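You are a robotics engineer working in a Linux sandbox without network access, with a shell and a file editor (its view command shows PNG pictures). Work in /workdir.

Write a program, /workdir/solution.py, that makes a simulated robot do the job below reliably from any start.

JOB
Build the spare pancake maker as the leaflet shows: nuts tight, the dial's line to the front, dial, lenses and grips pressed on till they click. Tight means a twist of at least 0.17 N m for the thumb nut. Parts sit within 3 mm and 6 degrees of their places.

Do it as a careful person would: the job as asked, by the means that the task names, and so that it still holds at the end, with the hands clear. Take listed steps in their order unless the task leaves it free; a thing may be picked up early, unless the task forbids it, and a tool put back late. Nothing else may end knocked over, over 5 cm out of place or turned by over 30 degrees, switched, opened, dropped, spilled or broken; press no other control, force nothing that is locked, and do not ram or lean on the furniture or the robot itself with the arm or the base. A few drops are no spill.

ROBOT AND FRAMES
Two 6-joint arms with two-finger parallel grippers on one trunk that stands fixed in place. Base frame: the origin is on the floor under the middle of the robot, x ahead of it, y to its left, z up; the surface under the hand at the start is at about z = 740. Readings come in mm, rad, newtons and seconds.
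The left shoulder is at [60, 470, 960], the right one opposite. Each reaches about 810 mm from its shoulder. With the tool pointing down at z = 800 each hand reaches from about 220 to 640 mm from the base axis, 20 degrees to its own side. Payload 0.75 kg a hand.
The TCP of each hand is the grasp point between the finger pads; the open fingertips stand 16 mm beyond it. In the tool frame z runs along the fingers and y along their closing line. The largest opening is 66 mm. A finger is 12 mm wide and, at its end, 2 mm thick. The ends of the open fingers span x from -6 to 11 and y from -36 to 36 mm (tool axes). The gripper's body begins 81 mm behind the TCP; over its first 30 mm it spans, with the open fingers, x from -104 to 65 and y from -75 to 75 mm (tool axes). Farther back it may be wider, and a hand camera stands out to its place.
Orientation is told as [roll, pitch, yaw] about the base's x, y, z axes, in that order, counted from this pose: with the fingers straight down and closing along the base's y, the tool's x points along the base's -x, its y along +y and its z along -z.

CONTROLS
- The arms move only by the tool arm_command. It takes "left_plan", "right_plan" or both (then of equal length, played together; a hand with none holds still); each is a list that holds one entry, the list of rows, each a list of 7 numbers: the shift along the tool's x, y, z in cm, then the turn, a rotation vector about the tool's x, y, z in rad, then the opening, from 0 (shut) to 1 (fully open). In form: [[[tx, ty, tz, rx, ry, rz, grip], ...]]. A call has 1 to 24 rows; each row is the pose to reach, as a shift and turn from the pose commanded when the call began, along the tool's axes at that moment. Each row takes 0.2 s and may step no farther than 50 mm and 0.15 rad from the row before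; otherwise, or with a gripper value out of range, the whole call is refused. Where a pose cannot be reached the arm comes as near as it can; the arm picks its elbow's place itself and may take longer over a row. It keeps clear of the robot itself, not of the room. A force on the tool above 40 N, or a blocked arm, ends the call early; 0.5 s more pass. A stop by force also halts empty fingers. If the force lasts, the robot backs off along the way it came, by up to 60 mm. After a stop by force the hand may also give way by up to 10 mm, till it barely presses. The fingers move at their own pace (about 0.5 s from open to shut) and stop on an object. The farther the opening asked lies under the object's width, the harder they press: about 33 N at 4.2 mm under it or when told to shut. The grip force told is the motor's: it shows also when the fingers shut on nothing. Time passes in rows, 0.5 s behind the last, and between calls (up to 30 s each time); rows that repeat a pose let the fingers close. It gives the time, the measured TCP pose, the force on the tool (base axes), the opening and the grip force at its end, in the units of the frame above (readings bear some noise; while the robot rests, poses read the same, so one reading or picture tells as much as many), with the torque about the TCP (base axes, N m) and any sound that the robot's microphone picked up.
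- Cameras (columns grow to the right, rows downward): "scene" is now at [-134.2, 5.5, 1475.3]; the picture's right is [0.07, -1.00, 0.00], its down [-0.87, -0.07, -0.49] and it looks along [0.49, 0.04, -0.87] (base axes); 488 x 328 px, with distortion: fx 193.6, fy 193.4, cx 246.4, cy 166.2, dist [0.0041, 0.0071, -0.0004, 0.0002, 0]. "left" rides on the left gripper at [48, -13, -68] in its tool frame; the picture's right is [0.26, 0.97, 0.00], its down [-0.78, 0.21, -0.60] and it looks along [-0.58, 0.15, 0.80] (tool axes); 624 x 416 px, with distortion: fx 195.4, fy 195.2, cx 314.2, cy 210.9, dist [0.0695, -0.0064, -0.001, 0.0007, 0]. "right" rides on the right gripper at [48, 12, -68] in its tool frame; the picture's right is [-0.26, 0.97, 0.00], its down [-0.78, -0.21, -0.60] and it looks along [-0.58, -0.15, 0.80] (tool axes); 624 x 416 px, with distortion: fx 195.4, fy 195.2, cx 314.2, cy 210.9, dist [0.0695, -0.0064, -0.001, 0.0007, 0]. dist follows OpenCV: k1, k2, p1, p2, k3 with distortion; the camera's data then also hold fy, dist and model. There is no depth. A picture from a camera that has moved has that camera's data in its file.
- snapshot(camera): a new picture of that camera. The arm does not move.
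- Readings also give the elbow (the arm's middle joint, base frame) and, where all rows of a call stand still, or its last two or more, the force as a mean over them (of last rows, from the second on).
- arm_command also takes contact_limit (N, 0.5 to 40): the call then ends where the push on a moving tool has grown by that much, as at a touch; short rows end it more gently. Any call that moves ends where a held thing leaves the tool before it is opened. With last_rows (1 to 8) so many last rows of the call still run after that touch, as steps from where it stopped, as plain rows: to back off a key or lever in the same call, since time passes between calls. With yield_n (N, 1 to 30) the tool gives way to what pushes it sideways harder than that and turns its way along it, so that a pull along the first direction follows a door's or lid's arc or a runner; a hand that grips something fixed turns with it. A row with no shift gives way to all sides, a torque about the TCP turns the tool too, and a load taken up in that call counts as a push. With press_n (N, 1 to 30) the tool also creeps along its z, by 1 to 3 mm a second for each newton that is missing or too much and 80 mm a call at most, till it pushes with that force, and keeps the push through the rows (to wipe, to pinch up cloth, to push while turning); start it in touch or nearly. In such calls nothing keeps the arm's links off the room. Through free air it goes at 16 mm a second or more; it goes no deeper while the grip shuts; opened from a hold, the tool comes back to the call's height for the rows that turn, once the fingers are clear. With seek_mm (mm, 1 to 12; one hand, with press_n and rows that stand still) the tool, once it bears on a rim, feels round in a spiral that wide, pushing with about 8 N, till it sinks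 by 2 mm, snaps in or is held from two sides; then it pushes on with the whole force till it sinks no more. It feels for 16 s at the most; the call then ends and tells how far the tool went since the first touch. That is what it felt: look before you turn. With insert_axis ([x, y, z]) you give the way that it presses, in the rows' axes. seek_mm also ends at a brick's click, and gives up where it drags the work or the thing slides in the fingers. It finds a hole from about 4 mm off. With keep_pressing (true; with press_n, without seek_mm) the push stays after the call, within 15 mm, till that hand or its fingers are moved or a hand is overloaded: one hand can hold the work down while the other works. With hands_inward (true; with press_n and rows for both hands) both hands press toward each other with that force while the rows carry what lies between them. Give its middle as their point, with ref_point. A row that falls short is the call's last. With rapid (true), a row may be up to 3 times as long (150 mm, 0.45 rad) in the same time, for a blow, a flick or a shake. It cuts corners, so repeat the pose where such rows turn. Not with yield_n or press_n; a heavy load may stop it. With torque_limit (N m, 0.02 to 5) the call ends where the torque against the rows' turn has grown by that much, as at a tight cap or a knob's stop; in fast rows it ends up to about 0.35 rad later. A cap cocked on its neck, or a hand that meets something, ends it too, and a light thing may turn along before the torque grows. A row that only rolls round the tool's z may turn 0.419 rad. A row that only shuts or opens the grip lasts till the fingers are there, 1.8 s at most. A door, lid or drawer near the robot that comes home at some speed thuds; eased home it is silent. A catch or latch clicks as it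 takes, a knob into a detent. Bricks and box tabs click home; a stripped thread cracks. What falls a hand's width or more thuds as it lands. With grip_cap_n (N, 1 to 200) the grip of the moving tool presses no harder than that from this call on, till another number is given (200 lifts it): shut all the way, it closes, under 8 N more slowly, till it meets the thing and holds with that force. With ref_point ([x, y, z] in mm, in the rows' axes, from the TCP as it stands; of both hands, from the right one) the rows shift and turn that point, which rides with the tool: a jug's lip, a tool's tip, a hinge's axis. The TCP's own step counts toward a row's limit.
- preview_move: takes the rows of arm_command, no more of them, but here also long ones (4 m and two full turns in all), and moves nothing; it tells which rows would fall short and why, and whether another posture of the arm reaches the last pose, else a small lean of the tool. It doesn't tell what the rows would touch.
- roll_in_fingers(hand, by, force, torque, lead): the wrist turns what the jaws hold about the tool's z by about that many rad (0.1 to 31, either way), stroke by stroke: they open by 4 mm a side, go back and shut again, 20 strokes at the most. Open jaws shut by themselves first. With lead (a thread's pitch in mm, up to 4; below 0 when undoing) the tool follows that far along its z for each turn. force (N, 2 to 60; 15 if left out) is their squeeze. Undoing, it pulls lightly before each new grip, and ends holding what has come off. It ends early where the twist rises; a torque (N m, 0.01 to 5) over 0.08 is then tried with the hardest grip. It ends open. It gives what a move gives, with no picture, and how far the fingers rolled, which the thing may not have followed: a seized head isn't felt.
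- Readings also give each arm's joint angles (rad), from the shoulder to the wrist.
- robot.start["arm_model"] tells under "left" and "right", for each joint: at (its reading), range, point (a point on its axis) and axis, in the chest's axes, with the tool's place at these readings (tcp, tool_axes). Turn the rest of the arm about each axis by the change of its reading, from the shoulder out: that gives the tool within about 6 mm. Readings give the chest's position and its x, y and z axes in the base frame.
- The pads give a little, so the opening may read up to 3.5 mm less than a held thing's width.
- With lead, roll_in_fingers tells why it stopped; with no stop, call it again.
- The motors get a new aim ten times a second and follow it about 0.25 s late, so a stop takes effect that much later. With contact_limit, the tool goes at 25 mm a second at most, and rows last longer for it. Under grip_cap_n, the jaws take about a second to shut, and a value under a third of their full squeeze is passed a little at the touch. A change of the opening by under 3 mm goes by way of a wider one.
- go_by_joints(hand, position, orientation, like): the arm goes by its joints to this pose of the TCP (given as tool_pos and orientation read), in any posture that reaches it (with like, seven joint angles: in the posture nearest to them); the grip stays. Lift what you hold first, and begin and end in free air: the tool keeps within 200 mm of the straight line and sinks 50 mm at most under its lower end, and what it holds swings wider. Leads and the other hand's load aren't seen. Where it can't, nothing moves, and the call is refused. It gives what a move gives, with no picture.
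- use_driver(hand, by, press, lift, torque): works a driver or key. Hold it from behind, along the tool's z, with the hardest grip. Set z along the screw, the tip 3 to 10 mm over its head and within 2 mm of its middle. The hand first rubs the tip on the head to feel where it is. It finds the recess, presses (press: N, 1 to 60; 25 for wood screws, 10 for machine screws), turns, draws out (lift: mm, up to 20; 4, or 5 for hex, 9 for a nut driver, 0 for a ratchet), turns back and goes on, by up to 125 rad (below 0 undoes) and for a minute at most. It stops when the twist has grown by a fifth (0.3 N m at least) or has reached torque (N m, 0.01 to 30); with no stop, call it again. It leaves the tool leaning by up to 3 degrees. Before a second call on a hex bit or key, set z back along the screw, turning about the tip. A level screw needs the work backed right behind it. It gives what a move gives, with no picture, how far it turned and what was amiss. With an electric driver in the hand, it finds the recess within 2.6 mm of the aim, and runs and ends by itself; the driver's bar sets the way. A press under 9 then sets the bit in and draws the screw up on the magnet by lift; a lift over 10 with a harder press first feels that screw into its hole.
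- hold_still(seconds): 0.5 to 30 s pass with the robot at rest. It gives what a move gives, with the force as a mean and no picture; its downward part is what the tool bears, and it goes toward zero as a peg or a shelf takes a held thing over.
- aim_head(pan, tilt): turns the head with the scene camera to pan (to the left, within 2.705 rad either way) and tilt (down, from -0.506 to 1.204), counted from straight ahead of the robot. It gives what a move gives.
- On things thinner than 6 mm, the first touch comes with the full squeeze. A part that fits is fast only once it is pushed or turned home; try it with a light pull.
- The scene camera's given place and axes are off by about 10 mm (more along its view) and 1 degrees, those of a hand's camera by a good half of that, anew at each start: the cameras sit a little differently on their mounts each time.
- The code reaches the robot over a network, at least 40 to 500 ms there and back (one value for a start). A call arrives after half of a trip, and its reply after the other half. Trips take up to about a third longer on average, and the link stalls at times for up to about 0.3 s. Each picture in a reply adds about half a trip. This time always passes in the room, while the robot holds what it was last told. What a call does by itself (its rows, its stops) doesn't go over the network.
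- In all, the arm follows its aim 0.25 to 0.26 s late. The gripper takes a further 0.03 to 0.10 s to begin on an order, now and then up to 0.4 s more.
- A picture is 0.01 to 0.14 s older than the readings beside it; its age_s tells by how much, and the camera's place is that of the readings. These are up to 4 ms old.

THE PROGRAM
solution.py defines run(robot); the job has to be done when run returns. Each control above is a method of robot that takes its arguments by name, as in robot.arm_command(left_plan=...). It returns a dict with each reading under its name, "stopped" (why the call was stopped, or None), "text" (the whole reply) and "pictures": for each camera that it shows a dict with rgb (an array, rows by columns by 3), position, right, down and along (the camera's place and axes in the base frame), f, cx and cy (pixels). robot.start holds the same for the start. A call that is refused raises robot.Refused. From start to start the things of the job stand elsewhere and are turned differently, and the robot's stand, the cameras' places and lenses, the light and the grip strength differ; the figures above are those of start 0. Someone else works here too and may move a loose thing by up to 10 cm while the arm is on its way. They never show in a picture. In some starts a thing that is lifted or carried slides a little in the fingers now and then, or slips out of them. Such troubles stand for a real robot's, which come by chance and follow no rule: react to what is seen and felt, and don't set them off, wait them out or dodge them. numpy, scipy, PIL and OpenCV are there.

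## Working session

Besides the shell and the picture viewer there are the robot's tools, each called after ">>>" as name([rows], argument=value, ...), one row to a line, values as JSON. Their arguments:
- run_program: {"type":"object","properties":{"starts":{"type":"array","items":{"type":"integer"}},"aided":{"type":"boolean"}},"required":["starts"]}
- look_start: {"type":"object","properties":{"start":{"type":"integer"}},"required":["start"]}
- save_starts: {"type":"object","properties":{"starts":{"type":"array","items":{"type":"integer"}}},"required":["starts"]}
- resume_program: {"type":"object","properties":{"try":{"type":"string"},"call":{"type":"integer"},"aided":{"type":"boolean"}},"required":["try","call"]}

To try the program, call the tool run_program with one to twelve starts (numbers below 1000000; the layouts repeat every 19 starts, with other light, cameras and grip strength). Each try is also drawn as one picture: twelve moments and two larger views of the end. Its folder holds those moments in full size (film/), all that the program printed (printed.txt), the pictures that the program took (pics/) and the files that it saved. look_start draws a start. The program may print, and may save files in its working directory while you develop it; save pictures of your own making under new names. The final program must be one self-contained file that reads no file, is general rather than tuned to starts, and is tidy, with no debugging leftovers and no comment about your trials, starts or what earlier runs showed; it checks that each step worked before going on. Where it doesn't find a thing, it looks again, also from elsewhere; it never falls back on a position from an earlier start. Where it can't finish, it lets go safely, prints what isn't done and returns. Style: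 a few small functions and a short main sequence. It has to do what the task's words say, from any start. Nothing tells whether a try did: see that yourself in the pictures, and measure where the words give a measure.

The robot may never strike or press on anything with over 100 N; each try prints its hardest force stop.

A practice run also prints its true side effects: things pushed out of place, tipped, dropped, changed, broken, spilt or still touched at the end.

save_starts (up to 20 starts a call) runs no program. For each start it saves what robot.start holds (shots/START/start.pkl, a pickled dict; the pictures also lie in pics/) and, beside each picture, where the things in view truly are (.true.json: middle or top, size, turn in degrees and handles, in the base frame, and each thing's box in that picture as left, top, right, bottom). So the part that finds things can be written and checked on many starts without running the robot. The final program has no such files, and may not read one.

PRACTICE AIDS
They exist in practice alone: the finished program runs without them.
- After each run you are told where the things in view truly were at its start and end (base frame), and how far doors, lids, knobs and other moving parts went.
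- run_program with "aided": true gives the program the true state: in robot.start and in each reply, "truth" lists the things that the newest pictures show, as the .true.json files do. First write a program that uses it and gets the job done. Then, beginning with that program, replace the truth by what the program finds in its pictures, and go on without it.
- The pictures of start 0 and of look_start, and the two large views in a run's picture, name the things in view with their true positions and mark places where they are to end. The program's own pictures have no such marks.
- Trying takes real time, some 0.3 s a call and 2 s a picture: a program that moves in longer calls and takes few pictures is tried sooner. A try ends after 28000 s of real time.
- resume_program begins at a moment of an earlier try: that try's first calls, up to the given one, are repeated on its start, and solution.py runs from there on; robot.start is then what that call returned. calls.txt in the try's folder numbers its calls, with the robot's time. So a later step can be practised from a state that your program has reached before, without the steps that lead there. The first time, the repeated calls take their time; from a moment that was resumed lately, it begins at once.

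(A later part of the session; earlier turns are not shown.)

```bash
cd /workdir && cat src/g_*.py
```

```text
# ---------------------------------------------------------------- a hand with its camera, and the parts that it sees

WOBBLE = np.array([0.6, 0.6, 0.9, 0.003, 0.003, 0.0015])
SHOVE = np.array([1.0, 1.0, 0.0, 0.0, 0.0, 0.012])
PINCH = np.array([1.0, 0.0, 10.0])


@dataclass(eq=False)
class Part:
    """A part whose place is known relative to its carrier: the table (None), a hand or the housing."""
    kind: str
    place: Estimate
    carrier: object = None
    seat: np.ndarray = None

    def frame(self):
        return self.carrier.frame() @ self.place.value if self.carrier else self.place.value

    def estimates(self):
        return [self.place] + (self.carrier.estimates() if self.carrier else [])


class Holder:
    """One hand, or both together, moving in terms of true poses."""
    hands, held = (), None

    def move(self, *legs, learn=True):
        """Goes along legs, each a list of postures and a pace, and comes to rest."""
        legs = [(np.reshape(postures, (-1, len(self.hands), 6)), pace) for postures, pace in legs]
        play({hand: hand.stretches([(postures[:, k], pace) for postures, pace in legs]) for k, hand in enumerate(self.hands)})
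        for hand, wanted in zip(self.hands, legs[-1][0][-1]) if learn else ():
            hand.learn_sag(wanted)

    def straight(self, start, end):
        """Postures along the straight line between two poses."""
        way = step_between(start, end)
        count = int(norm(way[:3]) / 25 + norm(way[3:]) / 0.2) + 2
        return [self.posture(nudged(start, way * share)) for share in np.linspace(0, 1, count)[1:]]

    def rise(self, height, pace=0.3):
        self.move((self.straight(self.frame(), shifted(self.frame(), UP * height)), pace))
        for hand in self.hands:
            if not hand.aim_known:
                hand.jump(hand.aim)

    def relax(self):
        """Stops pushing."""
        play({hand: [hand.paced([hand.aim, hand.balanced(hand.joints)], 0.3)] for hand in self.hands})

    def set_opening(self, width):
        for hand in self.hands:
            hand.grip = float(np.clip(width / FULL_OPENING, 0, 1))
        play({hand: [[hand.aim] * 5] for hand in self.hands})

    def miss(self, tool, point):
        """How far a point of the tool, and its heading, are from where they would be at that pose."""
        here = self.frame()
        return np.r_[carry(tool, point) - carry(here, point), turn_vector(tool[:3, :3] @ here[:3, :3].T)]

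    def settle(self, tool, point=PINCH, within=1.0, tries=4):
        """Steps to a pose till the point is within so many mm."""
        lever = max(radius_of(self.held.kind) if self.held else 0, 40)
        for _ in range(tries):
            miss = self.miss(tool, point)
            if norm(miss[:2]) < within and abs(miss[2]) < max(within, 1) and norm(miss[3:] * (40, 40, lever)) < max(within, 1):
                break
            self.move(([self.toward(tool, point)], 0.35))

    def tap(self, tool, point, depth):
        """Goes down through a pose and that much farther."""
        self.move(([self.toward(tool, point, depth)], 0.15), learn=False)

    def look(self):
        for hand in self.hands:
            hand.take_picture()


class Hand(Arm, Holder):
    """An arm that knows how wrong its readings are."""
    slide, slide_at = np.array([1.0, 0.15, 1.0, 0.008, 0.04, 0.015]), pose(PINCH)

    def __init__(self, robot, side, belief):
        super().__init__(robot, side)
        self.hands, self.belief, self.looked_from, self.view, self.cast = [self], belief, self.joints, None, None
        mount = inverse(tool_pose(side, self.joints)) @ View(robot.start["pictures"][side]).told
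        self.offsets = belief.add(np.zeros(6), [0.04] * 6)
        self.stand = belief.add(np.eye(4), (3, 2, 2, 0, 0, 0))
        self.wobble = belief.add(np.zeros(6), WOBBLE)
        self.mount = belief.add(mount, (4, 4, 7, 0.007, 0.007, 0.007))

    def frame(self, joints=None):
        joints = self.joints if joints is None else joints
        return nudged(self.stand.value @ tool_pose(self.side, joints + self.offsets.value), self.wobble.value)

    def camera(self):
        return self.frame() @ self.mount.value

    def estimates(self):
        return [self.offsets, self.stand, self.wobble]

    def posture(self, tools):
        bare = inverse(self.stand.value) @ tools @ inverse(nudged(np.eye(4), self.wobble.value))
        return joint_angles(self.side, bare) - self.offsets.value

    def way_to(self, tool):
        return [self.frame(joints) for joints in np.linspace(self.joints, self.posture(tool), 10)]

    def toward(self, tool, point, depth=0.0):
        """The posture for a pose nearby. Small errors of the sticky waist and elbow are made up for by the wrist.
        The depth beyond the pose is left to the shoulder alone, so that the tool passes the pose exactly."""
        change = self.posture(tool) - self.joints
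        slopes = jacobian(self.side, self.joints + self.offsets.value, point)
        if np.abs(change).max() < 0.04:
            change[[0, 2]] *= np.abs(change[[0, 2]]) > (0.004, 0.007)
            free = [1, 3, 4, 5]
            left = self.miss(tool, point) - slopes[:, [0, 2]] @ change[[0, 2]]
            change[free] = np.linalg.solve(slopes[np.ix_([0, 1, 2, 5], free)], left[[0, 1, 2, 5]])
        change[1] -= depth / slopes[2, 1]
        return self.joints + change

    def take_picture(self):
        self.view = View(self.robot.snapshot(camera=self.side)["pictures"][self.side])
        self.view.hidden = finger_mask(self.view, self.mount.value, self.opening)
        keep = 0.98 * math.exp(-norm(self.joints - self.looked_from) / 0.5)
        self.belief.blur(self.wobble, WOBBLE * math.sqrt(1 - keep ** 2), keep)
        self.wobble.value, self.looked_from = self.wobble.value * keep, self.joints


class Pair(Holder):
    """Both hands on one part. Their frame lies midway between the pinches, with x from one to the other."""
    slide, slide_at = np.array([0.5, 0.5, 0.6, 0.02, 0.005, 0.005]), np.eye(4)

    def __init__(self, hands):
        self.hands, self.ups = hands, [hand.frame()[2, :3] for hand in hands]
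        self.tools = [inverse(self.frame()) @ hand.frame() for hand in hands]

    def frame(self):
        frames = [hand.frame() for hand in self.hands]
        first, second = (carry(frame, PINCH) for frame in frames)
        along = unit(second - first)
        across = unit(np.cross(sum(frame[:3, :3] @ up for frame, up in zip(frames, self.ups)), along))
        return pose((first + second) / 2, np.c_[along, across, np.cross(along, across)])

    def estimates(self):
        return [estimate for hand in self.hands for estimate in hand.estimates()]

    def posture(self, frame):
        return [hand.posture(frame @ tool) for hand, tool in zip(self.hands, self.tools)]

    def way_to(self, frame):
        return [nudged(self.frame(), step_between(self.frame(), frame) * share) for share in np.linspace(0, 1, 10)]

    def toward(self, frame, point, depth=0.0):
        return [hand.toward(frame @ tool, PINCH, depth) for hand, tool in zip(self.hands, self.tools)]


class Bench:
    """Both hands and all the parts."""

    def __init__(self, robot):
        self.robot, self.belief, self.parts, self.table_edges = robot, Belief(), [], None
        self.hands = [Hand(robot, side, self.belief) for side in SHOULDERS]

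    def add(self, kind, frame, sigmas):
        self.parts.append(Part(kind, self.belief.add(frame, sigmas)))
        return self.parts[-1]

    def forget(self, part):
        for other in [other for other in self.parts if other.carrier is part]:
            self.forget(other)
        self.parts.remove(part)
        self.belief.forget(part.place)

    def spin(self, part, angle):
        """Takes a part to be turned by that angle from how it was thought to be."""
        part.place.value = part.place.value @ upright(0, 0, 0, angle)
        self.belief.scale(part.place, adjoint(upright(0, 0, 0, -angle)))
        self.belief.blur(part.place, (0.5, 0.5, 0, 0, 0, 0.1))

    def inside_table(self, points):
        return -(points[..., :2] @ self.table_edges[:, :2].T + self.table_edges[:, 2]).max(-1)

    def named(self, kind):
        return next(part for part in self.parts if part.kind == kind)

    def loose(self, kind):
        return [part for part in self.parts if part.kind == kind and part.seat is None]

    def hand_over(self, part, carrier, frame, sigmas):
        """From now on the part, which is at that pose, moves with the carrier."""
        part.carrier, part.place.value = carrier, inverse(carrier.frame()) @ frame if carrier else frame
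        self.belief.blur(part.place, sigmas, 0)

    def loosen(self, part, scale):
        """Allows for a part's having slid in the fingers or on what it stands on."""
        if isinstance(part.carrier, Holder):
            axes = adjoint(inverse(part.place.value) @ part.carrier.slide_at)
            self.belief.blur(part.place, part.carrier.slide * scale, axes=axes)
        else:
            self.belief.blur(part.place, SHOVE * scale)

    def predict(self, hand, part):
        return self.belief.predict(lambda: inverse(hand.camera()) @ part.frame(),
                                   {hand.mount, *hand.estimates(), *part.estimates()})

    def match(self, hand, part, tries=3):
        prediction = self.predict(hand, part)
        others = [(MODELS[other.kind], inverse(hand.camera()) @ other.frame()) for other in self.parts
                  if other is not part and norm(other.frame()[:2, 3] - part.frame()[:2, 3]) < 200]
        return prediction, fit(hand.view, MODELS[part.kind], prediction[0], prediction[2], others, tries)

    def see(self, hand, part, tries=3, surprise=math.inf):
        """Matches a part to the hand's last picture and learns from it. Returns whether it was there."""
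        prediction, found = self.match(hand, part, tries)
        step = step_between(prediction[0], found.frame)
        if found.quality < 0.5 or step @ np.linalg.solve(prediction[2], step) > surprise:
            return False
        self.belief.learn(prediction, found)
        return True

    def track(self, holder, part):
        """Sees a part, allowing more and more for its having moved."""
        for scale, surprise in ((0, 25), (2, math.inf), (6, math.inf)):
            self.loosen(part, scale)
            if any([self.see(hand, part, 4, surprise) for hand in holder.hands]):
                return
        raise Lost(part)

    def see_fingers(self, hand):
        """Learns how the camera sits on the hand from the open fingers in its last picture."""
        hand.view.hidden[:] = False
        prediction = self.belief.predict(lambda: inverse(hand.mount.value), [hand.mount])
        found = fit(hand.view, MODELS["fingers"], prediction[0], prediction[2], tries=6)
        found.information /= 4
        self.belief.learn(prediction, found)
        hand.view.hidden = finger_mask(hand.view, hand.mount.value, hand.opening)
        return found.quality
```

```bash
cd /workdir && cat src/i_*.py
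```

```text
# ---------------------------------------------------------------- the leaflet, and how each part is held

@dataclass(eq=False)
class Step:
    """A part goes to a seat in the housing's frame. It may catch at the gates, which are heights over the seat."""
    kind: str
    seat: np.ndarray
    gates: tuple
    base: str = "housing"
    finish: str = "rest"


LEAFLET = [
    Step("fuse", upright(FUSE, PANEL, 10), (4.8,)),
    Step("thermostat", upright(0, PANEL, 10), (4.8,)),
    Step("cover", upright(0, PANEL, 10), (14, 4.8)),
    Step("green lens", upright(LAMP, PANEL, 38), (8,), "cover", "click"),
    Step("red lens", upright(-LAMP, PANEL, 38), (8,), "cover", "click"),
    Step("dial", upright(0, PANEL, 39), (11,), "thermostat", "click"),
    Step("shield", upright(0, 0, 10), (20.5,)),
    *[Step("insulator", upright(*at, 12.7), (18,)) for at in PINS],
    Step("element", upright(0, 0, 30.6), (9,)),
    Step("plate", upright(0, 0, 42), (15,)),
    *[Step("nut", upright(*at, 47), (10,), finish="screw") for at in STUDS],
    *[Step("grip", upright(*at, 47), (26,), "plate", "click") for at in PEGS],
]


@dataclass
class Hold:
    """The part's width between the fingers, the height of the pinch, the spots as (x, y, degrees of the closing line),
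    how many turns of the part look alike, how far the hand may lean, and the part's weight in N."""
    width: float
    height: float
    spots: list
    symmetry: int
    lean: float = 0.5
    weight: float = 0.0


ALL_ROUND = [(0, 0, degrees) for degrees in range(0, 180, 15)]
HOLDS = {
    "housing": Hold(4.5, 32, [(*polar(93, degrees), degrees) for degrees in (*range(-60, 21, 20), *range(70, 201, 26))], 1),
    "fuse": Hold(14, 13.5, [(0, 0, 0)], 2),
    "thermostat": Hold(34, 15.5, [(0, 0, 0)], 1),
    "cover": Hold(54, 24, [(43 * s, 0, 90) for s in SIDES], 1),
    "green lens": Hold(16, 10.5, ALL_ROUND, 24),
    "red lens": Hold(16, 10.5, ALL_ROUND, 24),
    "dial": Hold(28, 11, ALL_ROUND, 1),
    "shield": Hold(26, 14, ALL_ROUND, 3),
    "insulator": Hold(34, 11.5, ALL_ROUND, 24),
    "element": Hold(7.8, 4, [(*polar(58, degrees), degrees) for degrees in (5, 30, 150, 175)], 1),
    "plate": Hold(12, 17, [(*at, degrees) for at in PEGS for _, _, degrees in ALL_ROUND], 2, lean=0.65, weight=4.1),
    "nut": Hold(24, 13, ALL_ROUND, 24, lean=0.1),
    "grip": Hold(26, 18, ALL_ROUND, 24),
}


# ---------------------------------------------------------------- choosing grasps and places

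HARD = 9.0


@functools.cache
def relief(kind):
    """Points on a part as it looks from above."""
    eye = 1e5 * UP
    spots = np.array([(x, y, 0) for x in np.arange(-130, 131, 2.0) for y in np.arange(-160, 131, 2.0)])
    depth = first_hit([(MODELS[kind], np.eye(4))], eye, spots - eye)[0]
    return eye + (spots - eye)[np.isfinite(depth)] * depth[np.isfinite(depth), None]


@functools.cache
def height_of(kind):
    return relief(kind)[:, 2].max()


@functools.cache
def radius_of(kind):
    return norm(relief(kind)[:, :2]).max()


def surfaces(parts):
    return np.vstack([carry(part.frame(), relief(part.kind)) for part in parts])


@functools.cache
def hand_points(opening):
    """Points on the outside of the fingers and under the gripper's body and camera."""
    finger = [(x + along * (16 - z) / 50, out * (2 + 0.36 * (16 - z)), z)
              for z in (16, 12, 8, 3, -3, -10, -20, -34, -50, -65)
              for x, along, out in ((-5, -18, 0.3), (1, -2, 1), (7, 10, 1), (7, 10, 0))]
    body = [(x, y, -81) for x in np.linspace(-104, 65, 9) for y in np.linspace(-75, 75, 8)]
    camera = [(x, y, -62) for x in (45, 70) for y in (-30, 0, 30)]
    return np.vstack([on_finger(finger, side, opening) for side in SIDES] + [body, camera])


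@functools.cache
def grasps(kind):
    """The tool poses, in the part's frame, at which it can be held."""
    hold = HOLDS[kind]
    return np.array([pose((x, y, hold.height), about_z(math.radians(degrees + flip)) @ about_y(lean) @ DOWN) @ pose(-PINCH)
                     for (x, y, degrees), flip, lean in itertools.product(hold.spots, (-90, 90), np.arange(-5, 6) * 0.12)
                     if abs(lean) < hold.lean])


def turns(count):
    return np.array([upright(0, 0, 0, 2 * math.pi * k / count) for k in range(count)])


def strain(bench, tools):
    """For both hands, the cost of working at tool poses: near the joints' limits, leaning, or seeing from aslant."""
    costs = []
    for hand in bench.hands:
        joints = hand.posture(tools)
        slack = np.maximum(np.minimum(joints - LOWEST, HIGHEST - joints) - 0.05, 1e-9)
        sight = (tools[..., 2, :3] * hand.mount.value[:3, 2]).sum(-1)
        costs.append((0.06 / slack).sum(-1) + 3 * np.arccos(np.clip(-tools[..., 2, 2], -1, 1)) + (1 + sight))
    return np.array(costs)


def awkwardness(bench, tools, opening, things):
    """The strain, and the cost of coming close to the points of other things."""
    costs = strain(bench, tools)
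    usable = costs.min(0) < HARD
    points = np.einsum("nij,pj->npi", tools[usable][:, :3, :3], hand_points(opening)) + tools[usable][:, None, :3, 3]
    gaps = np.minimum(cKDTree(things).query(points, distance_upper_bound=12)[0], points[..., 2] - TABLE + 6)
    costs[:, usable] += 6 / np.maximum(gaps.min(1, initial=12) - 1, 1e-9) - 0.5
    return costs


def pick_costs(bench, part):
    """Hands x grasps."""
    others = [other for other in bench.parts if other is not part]
    opening = min(HOLDS[part.kind].width + 14, FULL_OPENING)
    return awkwardness(bench, part.frame() @ grasps(part.kind), opening, surfaces(others))


def seat_costs(bench, step, site):
    """Hands x grasps x turns of the seat, with the housing at that site and built up to that step."""
    hold, earlier = HOLDS[step.kind], LEAFLET[:LEAFLET.index(step)]
    things = [carry(site @ done.seat, relief(done.kind)) for done in earlier] + [carry(site, relief("housing"))]
    things += [surfaces([part]) for part in bench.parts if part.kind in ("rest", "plate", "shield") and not part.carrier
               and part.kind != step.kind]
    tools = site @ step.seat @ turns(hold.symmetry) @ grasps(step.kind)[:, None]
    distinct, index = np.unique(tools.reshape(-1, 4, 4).round(3) + 0.0, axis=0, return_inverse=True)
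    return awkwardness(bench, distinct, hold.width + 6, np.vstack(things))[:, index.reshape(tools.shape[:2])]


@dataclass
class Plan:
    cost: float
    part: Part
    hand: Hand
    grasp: np.ndarray
    goal: np.ndarray


def best_plan(bench, part, goals, costs):
    """The cheapest entry of the costs, which are hands x grasps x goals."""
    hand, grasp, goal = np.unravel_index(costs.argmin(), costs.shape)
    return Plan(costs.min(), part, bench.hands[hand], grasps(part.kind)[grasp], goals[goal])


def direct_plan(bench, part, step, site):
    """The best way to take a part straight to its seat. The goal is given in the housing's frame."""
    costs = pick_costs(bench, part)[..., None] + seat_costs(bench, step, site)
    return best_plan(bench, part, step.seat @ turns(HOLDS[part.kind].symmetry), costs)


def pair_plans(bench, part, step, site):
    """The best way to take the hot plate to its seat by both pegs: a plan for each hand."""
    costs = pick_costs(bench, part)[..., None] + seat_costs(bench, step, site)
    goals, ends, options = step.seat @ turns(2), np.sign(grasps(part.kind)[:, 0, 3]), []
    lugs = np.einsum("nji,nj->ni", grasps(part.kind)[:, :3, :3], ends[:, None] * (*STUDS[1], 0) - grasps(part.kind)[:, :3, 3])
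    costs += 1.5 * ((lugs[:, 0] < 15) | (lugs[:, 0] > 58))[:, None]
    for end, goal in itertools.product(SIDES, range(2)):
        allowed = [(np.arange(2) == hand)[:, None] & (ends == end * side) for hand, side in enumerate(SIDES)]
        options.append([best_plan(bench, part, goals[goal:], np.where(own, costs[..., goal], np.inf)[..., None])
                        for own in allowed])
    return min(options, key=lambda plans: sum(plan.cost for plan in plans))


def free_spots(bench, part, keep_clear=np.zeros((0, 2))):
    """Places where a part can be set down: on the table, and on the hot plate once that is in."""
    grid = np.array([(x, y, TABLE) for x in range(240, 620, 25) for y in range(-500, 501, 25)], float)
    others = [other for other in bench.parts if other is not part]
    room = cKDTree(np.vstack([surfaces(others)[:, :2], keep_clear])).query(grid[:, :2])[0]
    margin = radius_of(part.kind)
    spots = list(grid[(room > margin + 35) & (bench.inside_table(grid) > margin + 15)])
    plate = bench.named("plate")
    if plate.seat is not None and all(norm(other.frame()[:2, 3] - plate.frame()[:2, 3]) > 80 or other.seat is not None
                                      for other in others if other.kind != "housing"):
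        spots += [carry(plate.frame(), (x, y, 5)) for x in (-30, 0, 30) for y in (-30, 0, 30)]
    return spots


def relay_plan(bench, part, onward, keep_clear=np.zeros((0, 2))):
    """The best way to set a part down somewhere else, given the costs (hands x grasps) of going on from there."""
    goals = np.array([pose(spot) @ turned for spot in free_spots(bench, part, keep_clear) for turned in turns(8)])
    if not len(goals):
        raise Trouble(f"there is no room to set the {part.kind} down")
    there = strain(bench, goals @ grasps(part.kind)[:, None])
    later = np.minimum((there + onward[..., None]).min((0, 1)), 2 * HARD)
    way = norm(goals[:, :2, 3] - part.frame()[:2, 3]) / 300
    return best_plan(bench, part, goals, pick_costs(bench, part)[..., None] + there + later + way)


def spot_for_held(bench, hand):
    """The best place to set down what a hand holds."""
    part = hand.held
    goals = np.array([pose(spot) @ turned for spot in free_spots(bench, part) for turned in turns(8)])
    costs = strain(bench, goals @ inverse(part.place.value))[bench.hands.index(hand)]
    return goals[np.argmin(costs + norm(goals[:, :2, 3] - part.frame()[:2, 3]) / 300)]


# ---------------------------------------------------------------- dragging the big parts to where the arms reach them

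FOOTPRINTS = {
    "housing": np.array([(0, 0, 96), *[(x, y, 25) for x in (-35, 0, 35) for y in (-100, -137)], *[(*at, 15) for at in STUDS]]),
    "plate": np.array([(0, 0, 96), *[(*at, 20) for at in PEGS], *[(*at, 15) for at in STUDS]]),
}
FRICTION_SPREADS = {"housing": (-20j, 85), "plate": (0j, 80)}


def pivots(kind):
    return np.unique(np.array(HOLDS[kind].spots) * (1, 1, 0), axis=0)


def covered(kind, frames):
    """The discs (x, y, radius) that a part covers at many poses."""
    centres = np.einsum("...ij,pj->...pi", frames[..., :2, :2], FOOTPRINTS[kind][:, :2]) + frames[..., None, :2, 3]
    return np.concatenate([centres, 0 * centres[..., :1] + FOOTPRINTS[kind][:, 2:]], -1)


def trails(bench, part, pivot):
    """The ways (ways x stages of poses) in which a part trails over the table when dragged by the pivot along arcs."""
    first, (centre, spread) = complex(*carry(part.frame(), pivot)[:2]), FRICTION_SPREADS[part.kind]
    ends, bulges = np.array(list(itertools.product([complex(x, y) - first for x in range(220, 620, 20)
                                                    for y in range(-380, 381, 20)], (-0.5j, 0, 0.5j)))).T
    shares, lever = np.linspace(0, 1, 9), centre - complex(*pivot[:2])
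    paths = first + ends[:, None] * shares * (1 + bulges[:, None] * (1 - shares))
    yaws = np.full(paths.shape, yaw_of(part.frame()))
    for k, shift in enumerate(np.diff(paths).T):
        yaws[:, k + 1] = yaws[:, k] - (shift * np.conj(lever * np.exp(1j * yaws[:, k]))).imag / (abs(lever) ** 2 + spread ** 2)
    ways = np.tile(upright(0, 0), (*paths.shape, 1, 1))
    ways[..., :3, :3] = Rotation.from_rotvec(yaws.reshape(-1, 1) * UP).as_matrix().reshape(*paths.shape, 3, 3)
    ways[..., 0, 3], ways[..., 1, 3] = paths.real, paths.imag
    ways = ways @ pose(-pivot)
    discs = covered(part.kind, ways[:, ::4])
    margins = (bench.inside_table(discs) - discs[..., 2]).min(2)
    return ways[margins.min(1) >= np.minimum(margins[:, 0], -5)]


def in_the_way(outline, discs):
    """For each way: whether it comes nearer to a part's outline than is safe, and than it is now."""
    gaps = (outline.query(discs[..., :2])[0] - discs[..., 2]).min(-1)
    return gaps.min(-1) < np.minimum(20, gaps[..., 0] - 3)


def stretch_costs(frames, points, easy=45):
    """Hands x frames x points: how hard it is to reach points of many frames."""
    places = np.einsum("nij,pj->npi", frames[:, :2, :3], points) + frames[:, None, :2, 3]
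    distance = norm(places - np.array(list(SHOULDERS.values()))[:, None, None, :2])
    return (np.maximum(distance - 530, 0) / easy) ** 2


def pair_costs(frames):
    """How hard it is to hold the hot plate by both pegs, at many poses."""
    left, right = stretch_costs(frames, pivots("plate"), 60)
    return (left + right[:, ::-1]).min(1)


def pickup_costs(bench, sites):
    """How hard it is at best to lift the hot plate from beside the housing, with the housing at each of the sites."""
    plate = bench.named("plate")
    ends = np.vstack([trails(bench, plate, pivot)[:, -1] for pivot in pivots("plate")] + [[plate.frame()]])
    costs = pair_costs(ends) + 9 * np.maximum(-ends[:, 1, 3] * np.sign(plate.frame()[1, 3]), 0)
    ends, costs = ends[costs < 12][::3], costs[costs < 12][::3]
    room = np.ones((len(sites), len(ends)), bool)
    for own, other in itertools.product(covered("housing", sites).swapaxes(0, 1), covered("plate", ends).swapaxes(0, 1)[:3]):
        room &= cdist(own[:, :2], other[:, :2]) > own[0, 2] + other[0, 2] + 25
    return np.where(room, costs, 20).min(1)


def site_costs(bench, steps, sites):
    """How hard the remaining steps would be with the housing at each of the sites."""
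    total = pair_costs(sites) + pickup_costs(bench, sites)
    for step in [step for step in steps if step.kind != "plate"]:
        spots, screw = carry(step.seat, pivots(step.kind)), step.finish == "screw"
        costs = stretch_costs(sites, spots, 20 if screw else 45).min(-1)
        fetching = stretch_costs(np.array([part.frame() for part in bench.loose(step.kind)]), np.zeros((1, 3))).min((1, 2))
        handing_over = fetching > max(fetching.min(), 0.5 if screw else 6)
        total += (costs + (2 if step.kind in ("nut", "grip") else 6) * handing_over[:, None]).min(0)
    return total


def drag_plan(bench, part, end_costs):
    """The best way to drag a part, given the costs of ending at many poses, and the parts that are in that way."""
    options = [(pivot, way) for pivot in pivots(part.kind) for way in trails(bench, part, pivot)]
    ways, taking, plans = np.array([way for _, way in options]), pick_costs(bench, part), []
    costs = end_costs(ways[:, -1]) + norm(np.diff(ways[..., :2, :], axis=1) * (400, 0, 0, 1)).sum((1, 2)) / 200
    order = np.argsort(costs)[:3000]
    others = [other for other in bench.parts if other is not part and other.seat is None]
    blocked = np.array([in_the_way(cKDTree(surfaces([other])[:, :2]), covered(part.kind, ways[order])) for other in others])
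    costs = costs[order] + [1.5 if radius_of(other.kind) < 65 else 30 for other in others] @ blocked
    for k in np.argsort(costs)[:600]:
        pivot, way = options[order[k]]
        there = norm(grasps(part.kind)[:, :2, 3] - pivot[:2]) < 15
        holding = np.full(taking.shape, np.inf)
        holding[:, there] = taking[:, there] + strain(bench, way[2::3, None] @ grasps(part.kind)[there]).max(1)
        plans.append((best_plan(bench, part, [way], holding[..., None] / 2 + costs[k]),
                      list(itertools.compress(others, blocked[:, k]))))
    return min(plans, key=lambda option: option[0].cost)
```

```bash
cd /workdir && cat src/j_*.py src/k_*.py
```

```text
# ---------------------------------------------------------------- finding the parts by their colours

CELL = 2.5
FLOOR = np.stack(np.meshgrid(np.arange(150, 800, CELL), np.arange(-700, 700, CELL), TABLE, indexing="ij"), -1)[:, :, 0]
LARGEST_FIRST = ["housing", "plate", "shield", "element", "cover", "thermostat", "insulator", "grip", "dial", "fuse",
                 "nut", "red lens", "green lens"]


def tones(rgb):
    """Brightness, red against blue, and green against both."""
    red, green, blue = np.moveaxis(np.log(np.asarray(rgb, np.float32) + 8), -1, 0)
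    return np.stack([(red + green + blue) / 3, red - blue, green - (red + blue) / 2], -1)


def contrast(seen):
    return np.nan_to_num((seen - tones(BLUE)) / (0.4, 0.15, 0.15)).astype(np.float32)


def likeness(seen, colours):
    wanted = tones(np.nan_to_num(colours, nan=180))
    vivid = norm(wanted[..., 1:] - tones(BLUE)[1:])[..., None]
    return np.exp(-0.5 * (((seen - wanted) / ((0.45, 0.07, 0.06) + vivid * (0, 0.22, 0.2))) ** 2).sum(-1))


class Sight:
    """A hand's last picture in tones, corrected so that the table has its own, to be read at points in the room."""

    def __init__(self, hand):
        self.hand, self.view, self.image = hand, hand.view, tones(hand.view.rgb)
        if hand.cast is None:
            seen = self.at(FLOOR[50:-50:3, 100:-100:3]).reshape(-1, 3)
            seen = seen[seen[:, 1] <= np.nanmedian(seen[:, 1])]
            hand.cast = np.median(seen, 0) - tones(BLUE)
        self.image -= hand.cast

    def at(self, points):
        """The tones where the points show; not a number where they do not."""
        points = carry(inverse(self.hand.camera()), points)
        return np.where(self.view.shows(points)[..., None], self.view.colours(self.view.project(points), self.image), np.nan)

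    def candidates(self, kind):
        """Places on the table that show about the right patch of colour, the best first."""
        colour, height, kernel = patch_of(kind)
        places = FLOOR + UP * height_of("rest") * (kind == "element")
        score = cv2.filter2D(np.nan_to_num(likeness(self.at(places + UP * height), colour)), -1, kernel)
        peaks = (score >= cv2.dilate(score, np.ones((len(kernel) // 2,) * 2))) & (score > 0.2)
        return places[peaks][np.argsort(-score[peaks])]

    def best_pose(self, kind, frame, slack, count):
        """Draws a part turned in so many ways, and shifts each drawing over the picture by up to slack cells.
        Returns the share of the picture's contrast that the best one explains, and its pose."""
        eye, cell = self.hand.camera()[:3, 3], (radius_of(kind) + height_of(kind) / 2 + 6) / 28
        span = np.arange(-28 - slack, 29 + slack) * cell
        points = np.stack(np.meshgrid(span, span, height_of(kind) / 2, indexing="ij"), -1)[:, :, 0] + frame[:3, 3]
        seen, rays = contrast(self.at(points)), points[slack:slack + 57, slack:slack + 57].reshape(-1, 3) - eye
        blur, results = norm(frame[:3, 3] - eye) / self.view.focal[0] / cell, []
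        for turned in frame @ turns(count)[:max(count // HOLDS[kind].symmetry, 1)]:
            bodies = [(MODELS[name], place) for name, place in with_stand(kind, turned)]
            colour = np.nan_to_num(first_hit(bodies, eye, rays)[1], nan=180).reshape(57, 57, 3)
            drawn = contrast(tones(cv2.GaussianBlur(colour, (0, 0), blur)))
            gains = 2 * cv2.matchTemplate(seen, drawn, cv2.TM_CCORR) - (drawn ** 2).sum()
            x, y = np.unravel_index(gains.argmax(), gains.shape)
            near = cv2.dilate(norm(drawn), np.ones((9, 9))) > 0.5
            share = gains.max() / ((seen[x:x + 57, y:y + 57][near] ** 2).sum() + 1)
            results.append((gains.max(), share, shifted(turned, (cell * (x - slack), cell * (y - slack), 0))))
        return max(results, key=lambda result: result[0])[1:]

    def shows(self, kind, frame):
        """The share of a part that would show, if it is near enough to be made out."""
        points = carry(inverse(self.hand.camera()) @ frame, relief(kind)[::3])
        return self.view.shows(points).mean() * (norm(points.mean(0)) < 400 + 2.5 * radius_of(kind))

    def bare_table(self):
        """Points on the table where nothing stands."""
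        blue = (likeness(self.at(FLOOR), BLUE) > 0.5) & (norm(FLOOR - self.hand.camera()[:3, 3]) < 500)
        return FLOOR[cv2.morphologyEx(blue.astype(np.uint8), cv2.MORPH_OPEN, np.ones((9, 9))) > 0]


def with_stand(kind, frame):
    """A part at a pose, and the rest that the element lies on."""
    return [(kind, frame)] + [("rest", shifted(frame, -UP * height_of("rest")))] * (kind == "element")


@functools.cache
def patch_of(kind):
    """A part's main colour, how high that lies, and a filter that answers to it however the part is turned."""
    points = relief(kind)
    colours = np.nan_to_num(first_hit([(MODELS[kind], np.eye(4))], 1e5 * UP, points - 1e5 * UP)[1], nan=180)
    colour = np.median(colours, 0)
    points = points[(colours == colour).all(1)]
    rings = np.arange(0, 1.1 * np.percentile(norm(points[:, :2]), 80) + 14, CELL)
    share = np.minimum(np.histogram(norm(points[:, :2]), rings)[0] * 4 / (math.pi * np.diff(rings ** 2)), 1)
    radius = np.hypot(*np.meshgrid(*[np.r_[-rings[:0:-1], rings]] * 2))
    kernel = np.interp(radius, rings[1:] - CELL / 2, share)
    centred = (kernel - kernel[radius <= rings[-1]].mean()) * (radius <= rings[-1])
    return colour, np.median(points[:, 2]), centred / (centred * kernel).sum()


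def missing(bench):
    wanted = Counter(["housing"] + [step.kind for step in LEAFLET])
    return wanted - Counter(part.kind for part in bench.parts)


def orient(bench, sight, part):
    """Checks how a part is turned, which its edges alone do not settle."""
    angle = yaw_of(sight.best_pose(part.kind, part.frame(), 0, 48)[1]) - yaw_of(part.frame())
    if abs(wrap(angle, 2 * math.pi / HOLDS[part.kind].symmetry)) > 0.14:
        before = bench.match(sight.hand, part)[1].quality
        bench.spin(part, angle)
        if bench.match(sight.hand, part)[1].quality < before:
            bench.spin(part, -angle)
        bench.see(sight.hand, part)


def adopt(bench, sight, kind, frame):
    """Takes on a part whose colours show at that pose, if its edges show too."""
    hand = sight.hand
    part, *rest = [bench.add(name, place, (100, 100, 0.3, 0.002, 0.002, 0.1)) for name, place in with_stand(kind, frame)]
    for stand in rest:
        bench.hand_over(stand, part, stand.frame(), np.zeros(6))
    prediction = bench.predict(hand, part)
    line_of_sight = unit(inverse(prediction[0])[:3, 3])
    across = (np.eye(3) - np.outer(line_of_sight, line_of_sight)) / (2 + radius_of(kind) / 15) ** 2
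    bench.belief.learn(prediction, Fit(prediction[0], np.pad(across, (0, 3)), 0, 0))
    if bench.see(hand, part, 5):
        orient(bench, sight, part)
    else:
        bench.forget(part)


def discover(bench, sight, kind):
    """Looks for parts of a kind where the known parts do not explain the picture."""
    eye, found = sight.hand.camera()[:3, 3], []

    def explained(place):
        rays = place + [(*polar(radius_of(kind) / 2, angle), patch_of(kind)[1]) for angle in range(0, 360, 45)] - eye
        return (first_hit([(MODELS[part.kind], part.frame()) for part in bench.parts], eye, rays)[2] > 0).mean() > 0.3
    for place in sight.candidates(kind):
        if len(found) < 5 and sight.shows(kind, pose(place)) > 0.6 and not explained(place):
            found.append(sight.best_pose(kind, pose(place), 8, 24))
    for score, frame in sorted(found, key=lambda pair: -pair[0]):
        if score > 0.3 and missing(bench)[kind] and sight.shows(kind, frame) > 0.85 and not explained(frame[:3, 3]):
            adopt(bench, sight, kind, frame)


def scan(bench, hand):
    """Matches the known parts to the hand's last picture, and looks in it for those that are missing."""
    sight = Sight(hand)
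    for kind in LARGEST_FIRST:
        for part in bench.loose(kind):
            if sight.shows(kind, part.frame()) > 0.5:
                bench.see(hand, part, 4, 40)
    for kind in LARGEST_FIRST:
        if missing(bench)[kind]:
            discover(bench, sight, kind)
    return sight


# ---------------------------------------------------------------- taking, carrying and setting down

def lowest_point(holder, frame):
    """How low the fingers and what they hold would reach at a pose."""
    points = [carry(inverse(holder.frame()) @ hand.frame(), hand_points(FULL_OPENING)) for hand in holder.hands]
    if holder.held:
        points.append(carry(holder.held.place.value, relief(holder.held.kind)[::7] * (1, 1, 0)))
    return carry(frame, np.vstack(points))[:, 2].min()


def make_room(bench, holder, tool):
    for other in bench.hands:
        same_side = other.frame()[1, 3] * tool[1, 3] > 0
        if other not in holder.hands and other.grip and abs(other.frame()[1, 3]) < 380 + 0.5 * abs(tool[1, 3]) * same_side:
            park(other)


def travel(bench, holder, tool):
    """Goes up, across over all the parts, and down to the pose."""
    make_room(bench, holder, tool)
    cruise = max([part.frame()[2, 3] + height_of(part.kind) for part in bench.parts if part is not holder.held] + [TABLE]) + 18
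    way = [shifted(frame, UP * max(cruise - lowest_point(holder, frame), 0)) for frame in holder.way_to(tool)]
    if not all(hand.aim_known for hand in holder.hands):
        holder.rise(way[0][2, 3] - holder.frame()[2, 3])
    pace = 0.4 if len(holder.hands) == 2 else 0.7 if holder.held else 1.0
    holder.move((holder.straight(holder.frame(), way[0]), pace / 2), ([holder.posture(frame) for frame in way[1:]], pace),
                (holder.straight(way[-1], tool), pace / 2))


def parking(hand):
    return hand_pose(hand.side, SHOULDERS[hand.side] + (300, 0, -20), 0)


def park(hand):
    """Takes the hand out of the other one's way."""
    hand.rise(max(TABLE + 130 - hand.frame()[2, 3], 0), 0.6)
    hand.move(([hand.posture(parking(hand))], 1.0))


def grasp(bench, plan):
    """Closes the hand on a part, looking twice on the way down."""
    hand, part, hold = plan.hand, plan.part, HOLDS[plan.part.kind]
    planned, clear = part.frame(), min(height_of(part.kind) - hold.height, 16) + 6

    def over(height):
        return shifted(part.frame() @ plan.grasp, UP * height)
    hand.grip = min((hold.width + 16) / FULL_OPENING, 1.0)
    travel(bench, hand, over(clear + 40))
    hand.look()
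    bench.track(hand, part)
    if not part.carrier and part.kind != "housing":
        orient(bench, Sight(hand), part)
    if norm(step_between(planned, part.frame()) * (1, 1, 1, 0, 0, 40)) > 15:
        raise Trouble(f"the {part.kind} has been moved")
    hand.settle(over(clear + 6), within=2.0)
    hand.look()
    bench.track(hand, part)
    hand.settle(over(clear + 4), within=2.5)
    hand.move((hand.straight(hand.frame(), over(0)), 0.25))
    hand.settle(over(0), within=1.0)
    hand.set_opening(0)
    if not hold.width - 4 < hand.opening < hold.width + 2:
        let_go(hand, hold.width)
        raise Trouble(f"the fingers missed the {part.kind}")
    bench.belief.blur(part.place, (0.5, 0.5, 0, 0, 0, 0.01))
    if part.kind not in FOOTPRINTS:
        part.place.value = inverse(part.carrier.frame() if part.carrier else np.eye(4)) @ shifted(
            part.frame(), -carry(inverse(hand.frame()) @ over(0), PINCH)[1] * hand.frame()[:3, 1])


def pick(bench, *plans):
    """Lifts a part with one hand or with both, and sees how it sits in the fingers."""
    part = plans[0].part
    for plan in plans:
        grasp(bench, plan)
    for stand in bench.loose("rest"):
        bench.hand_over(stand, None, stand.frame(), (1, 1, 1, 0, 0, 0))
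    holder = plans[0].hand if len(plans) == 1 else Pair([plan.hand for plan in plans])
    bench.hand_over(part, holder, part.frame(), (0.6, 0.6, 0.5, 0.008, 0.008, 0.025 if len(plans) == 1 else 0.005))
    holder.held = part
    for hand in holder.hands:
        hand.weight, hand.weight_at = HOLDS[part.kind].weight / len(plans), PINCH
    holder.rise(30, 0.25)
    holder.look()
    bench.loosen(part, 0.5)
    bench.track(holder, part)
    return holder


def let_go(holder, width):
    holder.held = None
    for hand in holder.hands:
        hand.weight = 0.0
    holder.relax()
    holder.set_opening(width + 8)
    holder.rise(40)


def holding(hand, frame):
    """The tool pose that brings the held part to a pose, and the point of the tool that the part stands on."""
    return frame @ inverse(hand.held.place.value), hand.held.place.value[:3, 3]


def put_down(bench, hand, goal):
    """Stands the held part on a flat place."""
    part = hand.held
    travel(bench, hand, holding(hand, shifted(goal, UP * 25))[0])
    hand.look()
    bench.loosen(part, 1)
    bench.track(hand, part)
    hand.settle(*holding(hand, shifted(goal, UP * 4)), within=3)
    hand.tap(*holding(hand, goal), 3)
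    frame = part.frame()
    bench.hand_over(part, None, upright(*frame[:2, 3], goal[2, 3], yaw_of(frame)), (1, 1, 0.2, 0.002, 0.002, 0.04))
    let_go(hand, HOLDS[part.kind].width)
    hand.look()
    bench.track(hand, part)


def relay(bench, plan):
    if plan.cost > 4 * HARD:
        raise Trouble(f"the {plan.part.kind} is out of reach")
    pick(bench, plan)
    put_down(bench, plan.hand, plan.goal)


def drag(bench, plan):
    """Slides a big part over the table along the plan's way."""
    hand, part = plan.hand, plan.part
    grasp(bench, plan)
    for frame in [*plan.goal[1:], plan.goal[-1]]:
        hand.bias_doubt += 0.01 ** 2
        hand.move((hand.straight(hand.frame(), frame @ plan.grasp), 0.15))
    frame = hand.frame() @ inverse(plan.grasp)
    bench.hand_over(part, None, upright(*frame[:2, 3], TABLE, yaw_of(frame)), (1.5, 1.5, 0.2, 0.001, 0.001, 0))
    bench.belief.blur(part.place, (0, 0, 0, 0, 0, 0.1), axes=adjoint(pose(carry(plan.grasp, PINCH))))
    hand.bias[:] = 0
    let_go(hand, HOLDS[part.kind].width)
    hand.look()
    bench.track(hand, part)


# ---------------------------------------------------------------- fitting a part

NUDGES = [(0, 0), (0, 0), (1.1, 0), (-1.1, 0), (0, 1.1), (0, -1.1), (2, 0), (-2, 0), (1.2, 1.4), (-1.2, -1.4),
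          (1.2, -1.4), (-1.2, 1.4)]


def seat_frame(bench, step, seat):
    """Where a seat is now; it goes with the part that it is on."""
    base = bench.named(step.base)
    return base.frame() @ (seat if base.seat is None else inverse(base.seat) @ seat)


def check_view(bench, hand, step, slide):
    """Looks at the housing and the held part."""
    hand.look()
    bench.loosen(bench.named("housing"), 0.3)
    bench.track(hand, bench.named("housing"))
    if step.base != "housing":
        bench.see(hand, bench.named(step.base), 2, 25)
    if hand.held:
        bench.loosen(hand.held, slide)
        bench.track(hand, hand.held)


def lower(bench, hand, step, seat):
    """Lowers the held part through its gates. Where it catches, it is lifted and tried a little to one side."""
    def at(height, nudge=(0, 0)):
        ahead = unit(hand.hands[0].camera()[:3, 2] * (1, 1, 0))
        return holding(hand, shifted(seat_frame(bench, step, seat), UP * height + nudge[0] * ahead
                                     + nudge[1] * np.cross(UP, ahead)))

    def height():
        return -hand.miss(*at(0))[2]
    travel(bench, hand, at(step.gates[0] + 25)[0])
    check_view(bench, hand, step, 1)
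    for gate in step.gates:
        for nudge in NUDGES:
            hand.settle(*at(gate + 3), within=1.0)
            check_view(bench, hand, step, 0.3)
            hand.settle(*at(gate + 2.5, nudge), within=0.8, tries=2)
            hand.tap(*at(gate, nudge), 4.5)
            if height() < gate - 2.4:
                break
        else:
            raise Trouble(f"the {step.kind} does not go in")
    while height() > 3:
        before = height()
        hand.move(([hand.toward(*at(max(before - 7, -1)))], 0.15), learn=False)
        if height() > before - 1.5:
            break
    return height


def press_home(hand, step):
    """Presses the held part onto its seat; one that clicks, ever harder till it does."""
    if len(hand.hands) == 2:
        return hand.tap(hand.frame(), PINCH, 3)
    hand.weight, point = 0.0, hand.held.place.value[:3, 3]
    for force in (4, 8, 12, 17, 23) if step.finish == "click" else (3,):
        hand.press(force, point)
        if "snap" in hand.heard:
            return
    if step.finish == "click":
        raise Trouble(f"the {step.kind} did not click")


def screw_down(bench, hand):
    """Turns the held nut on till it is tight."""
    hand.press(3, PINCH)
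    for _ in range(4):
        reply = bench.robot.roll_in_fingers(hand=hand.side, by=15, force=15, torque=0.25, lead=2)
        hand.note(reply)
        hand.aim, hand.aim_known, hand.grip = hand.joints, False, hand.opening / FULL_OPENING
        if "tight" in reply["text"]:
            return


def fit_part(bench, plans, step):
    """Takes a part to its seat and checks that it is there."""
    hand, plan, part, housing = pick(bench, *plans), plans[0], plans[0].part, bench.named("housing")
    hand.heard = ""
    lower(bench, hand, step, plan.goal)
    if step.finish == "screw":
        screw_down(bench, hand)
    else:
        press_home(hand, step)
    bench.hand_over(part, housing, seat_frame(bench, step, step.seat), (0.8, 0.8, 1.5, 0.02, 0.02, 0.02))
    let_go(hand, HOLDS[part.kind].width)
    check_view(bench, hand, step, 0)
    bench.track(hand, part)
    part.seat = step.seat
```

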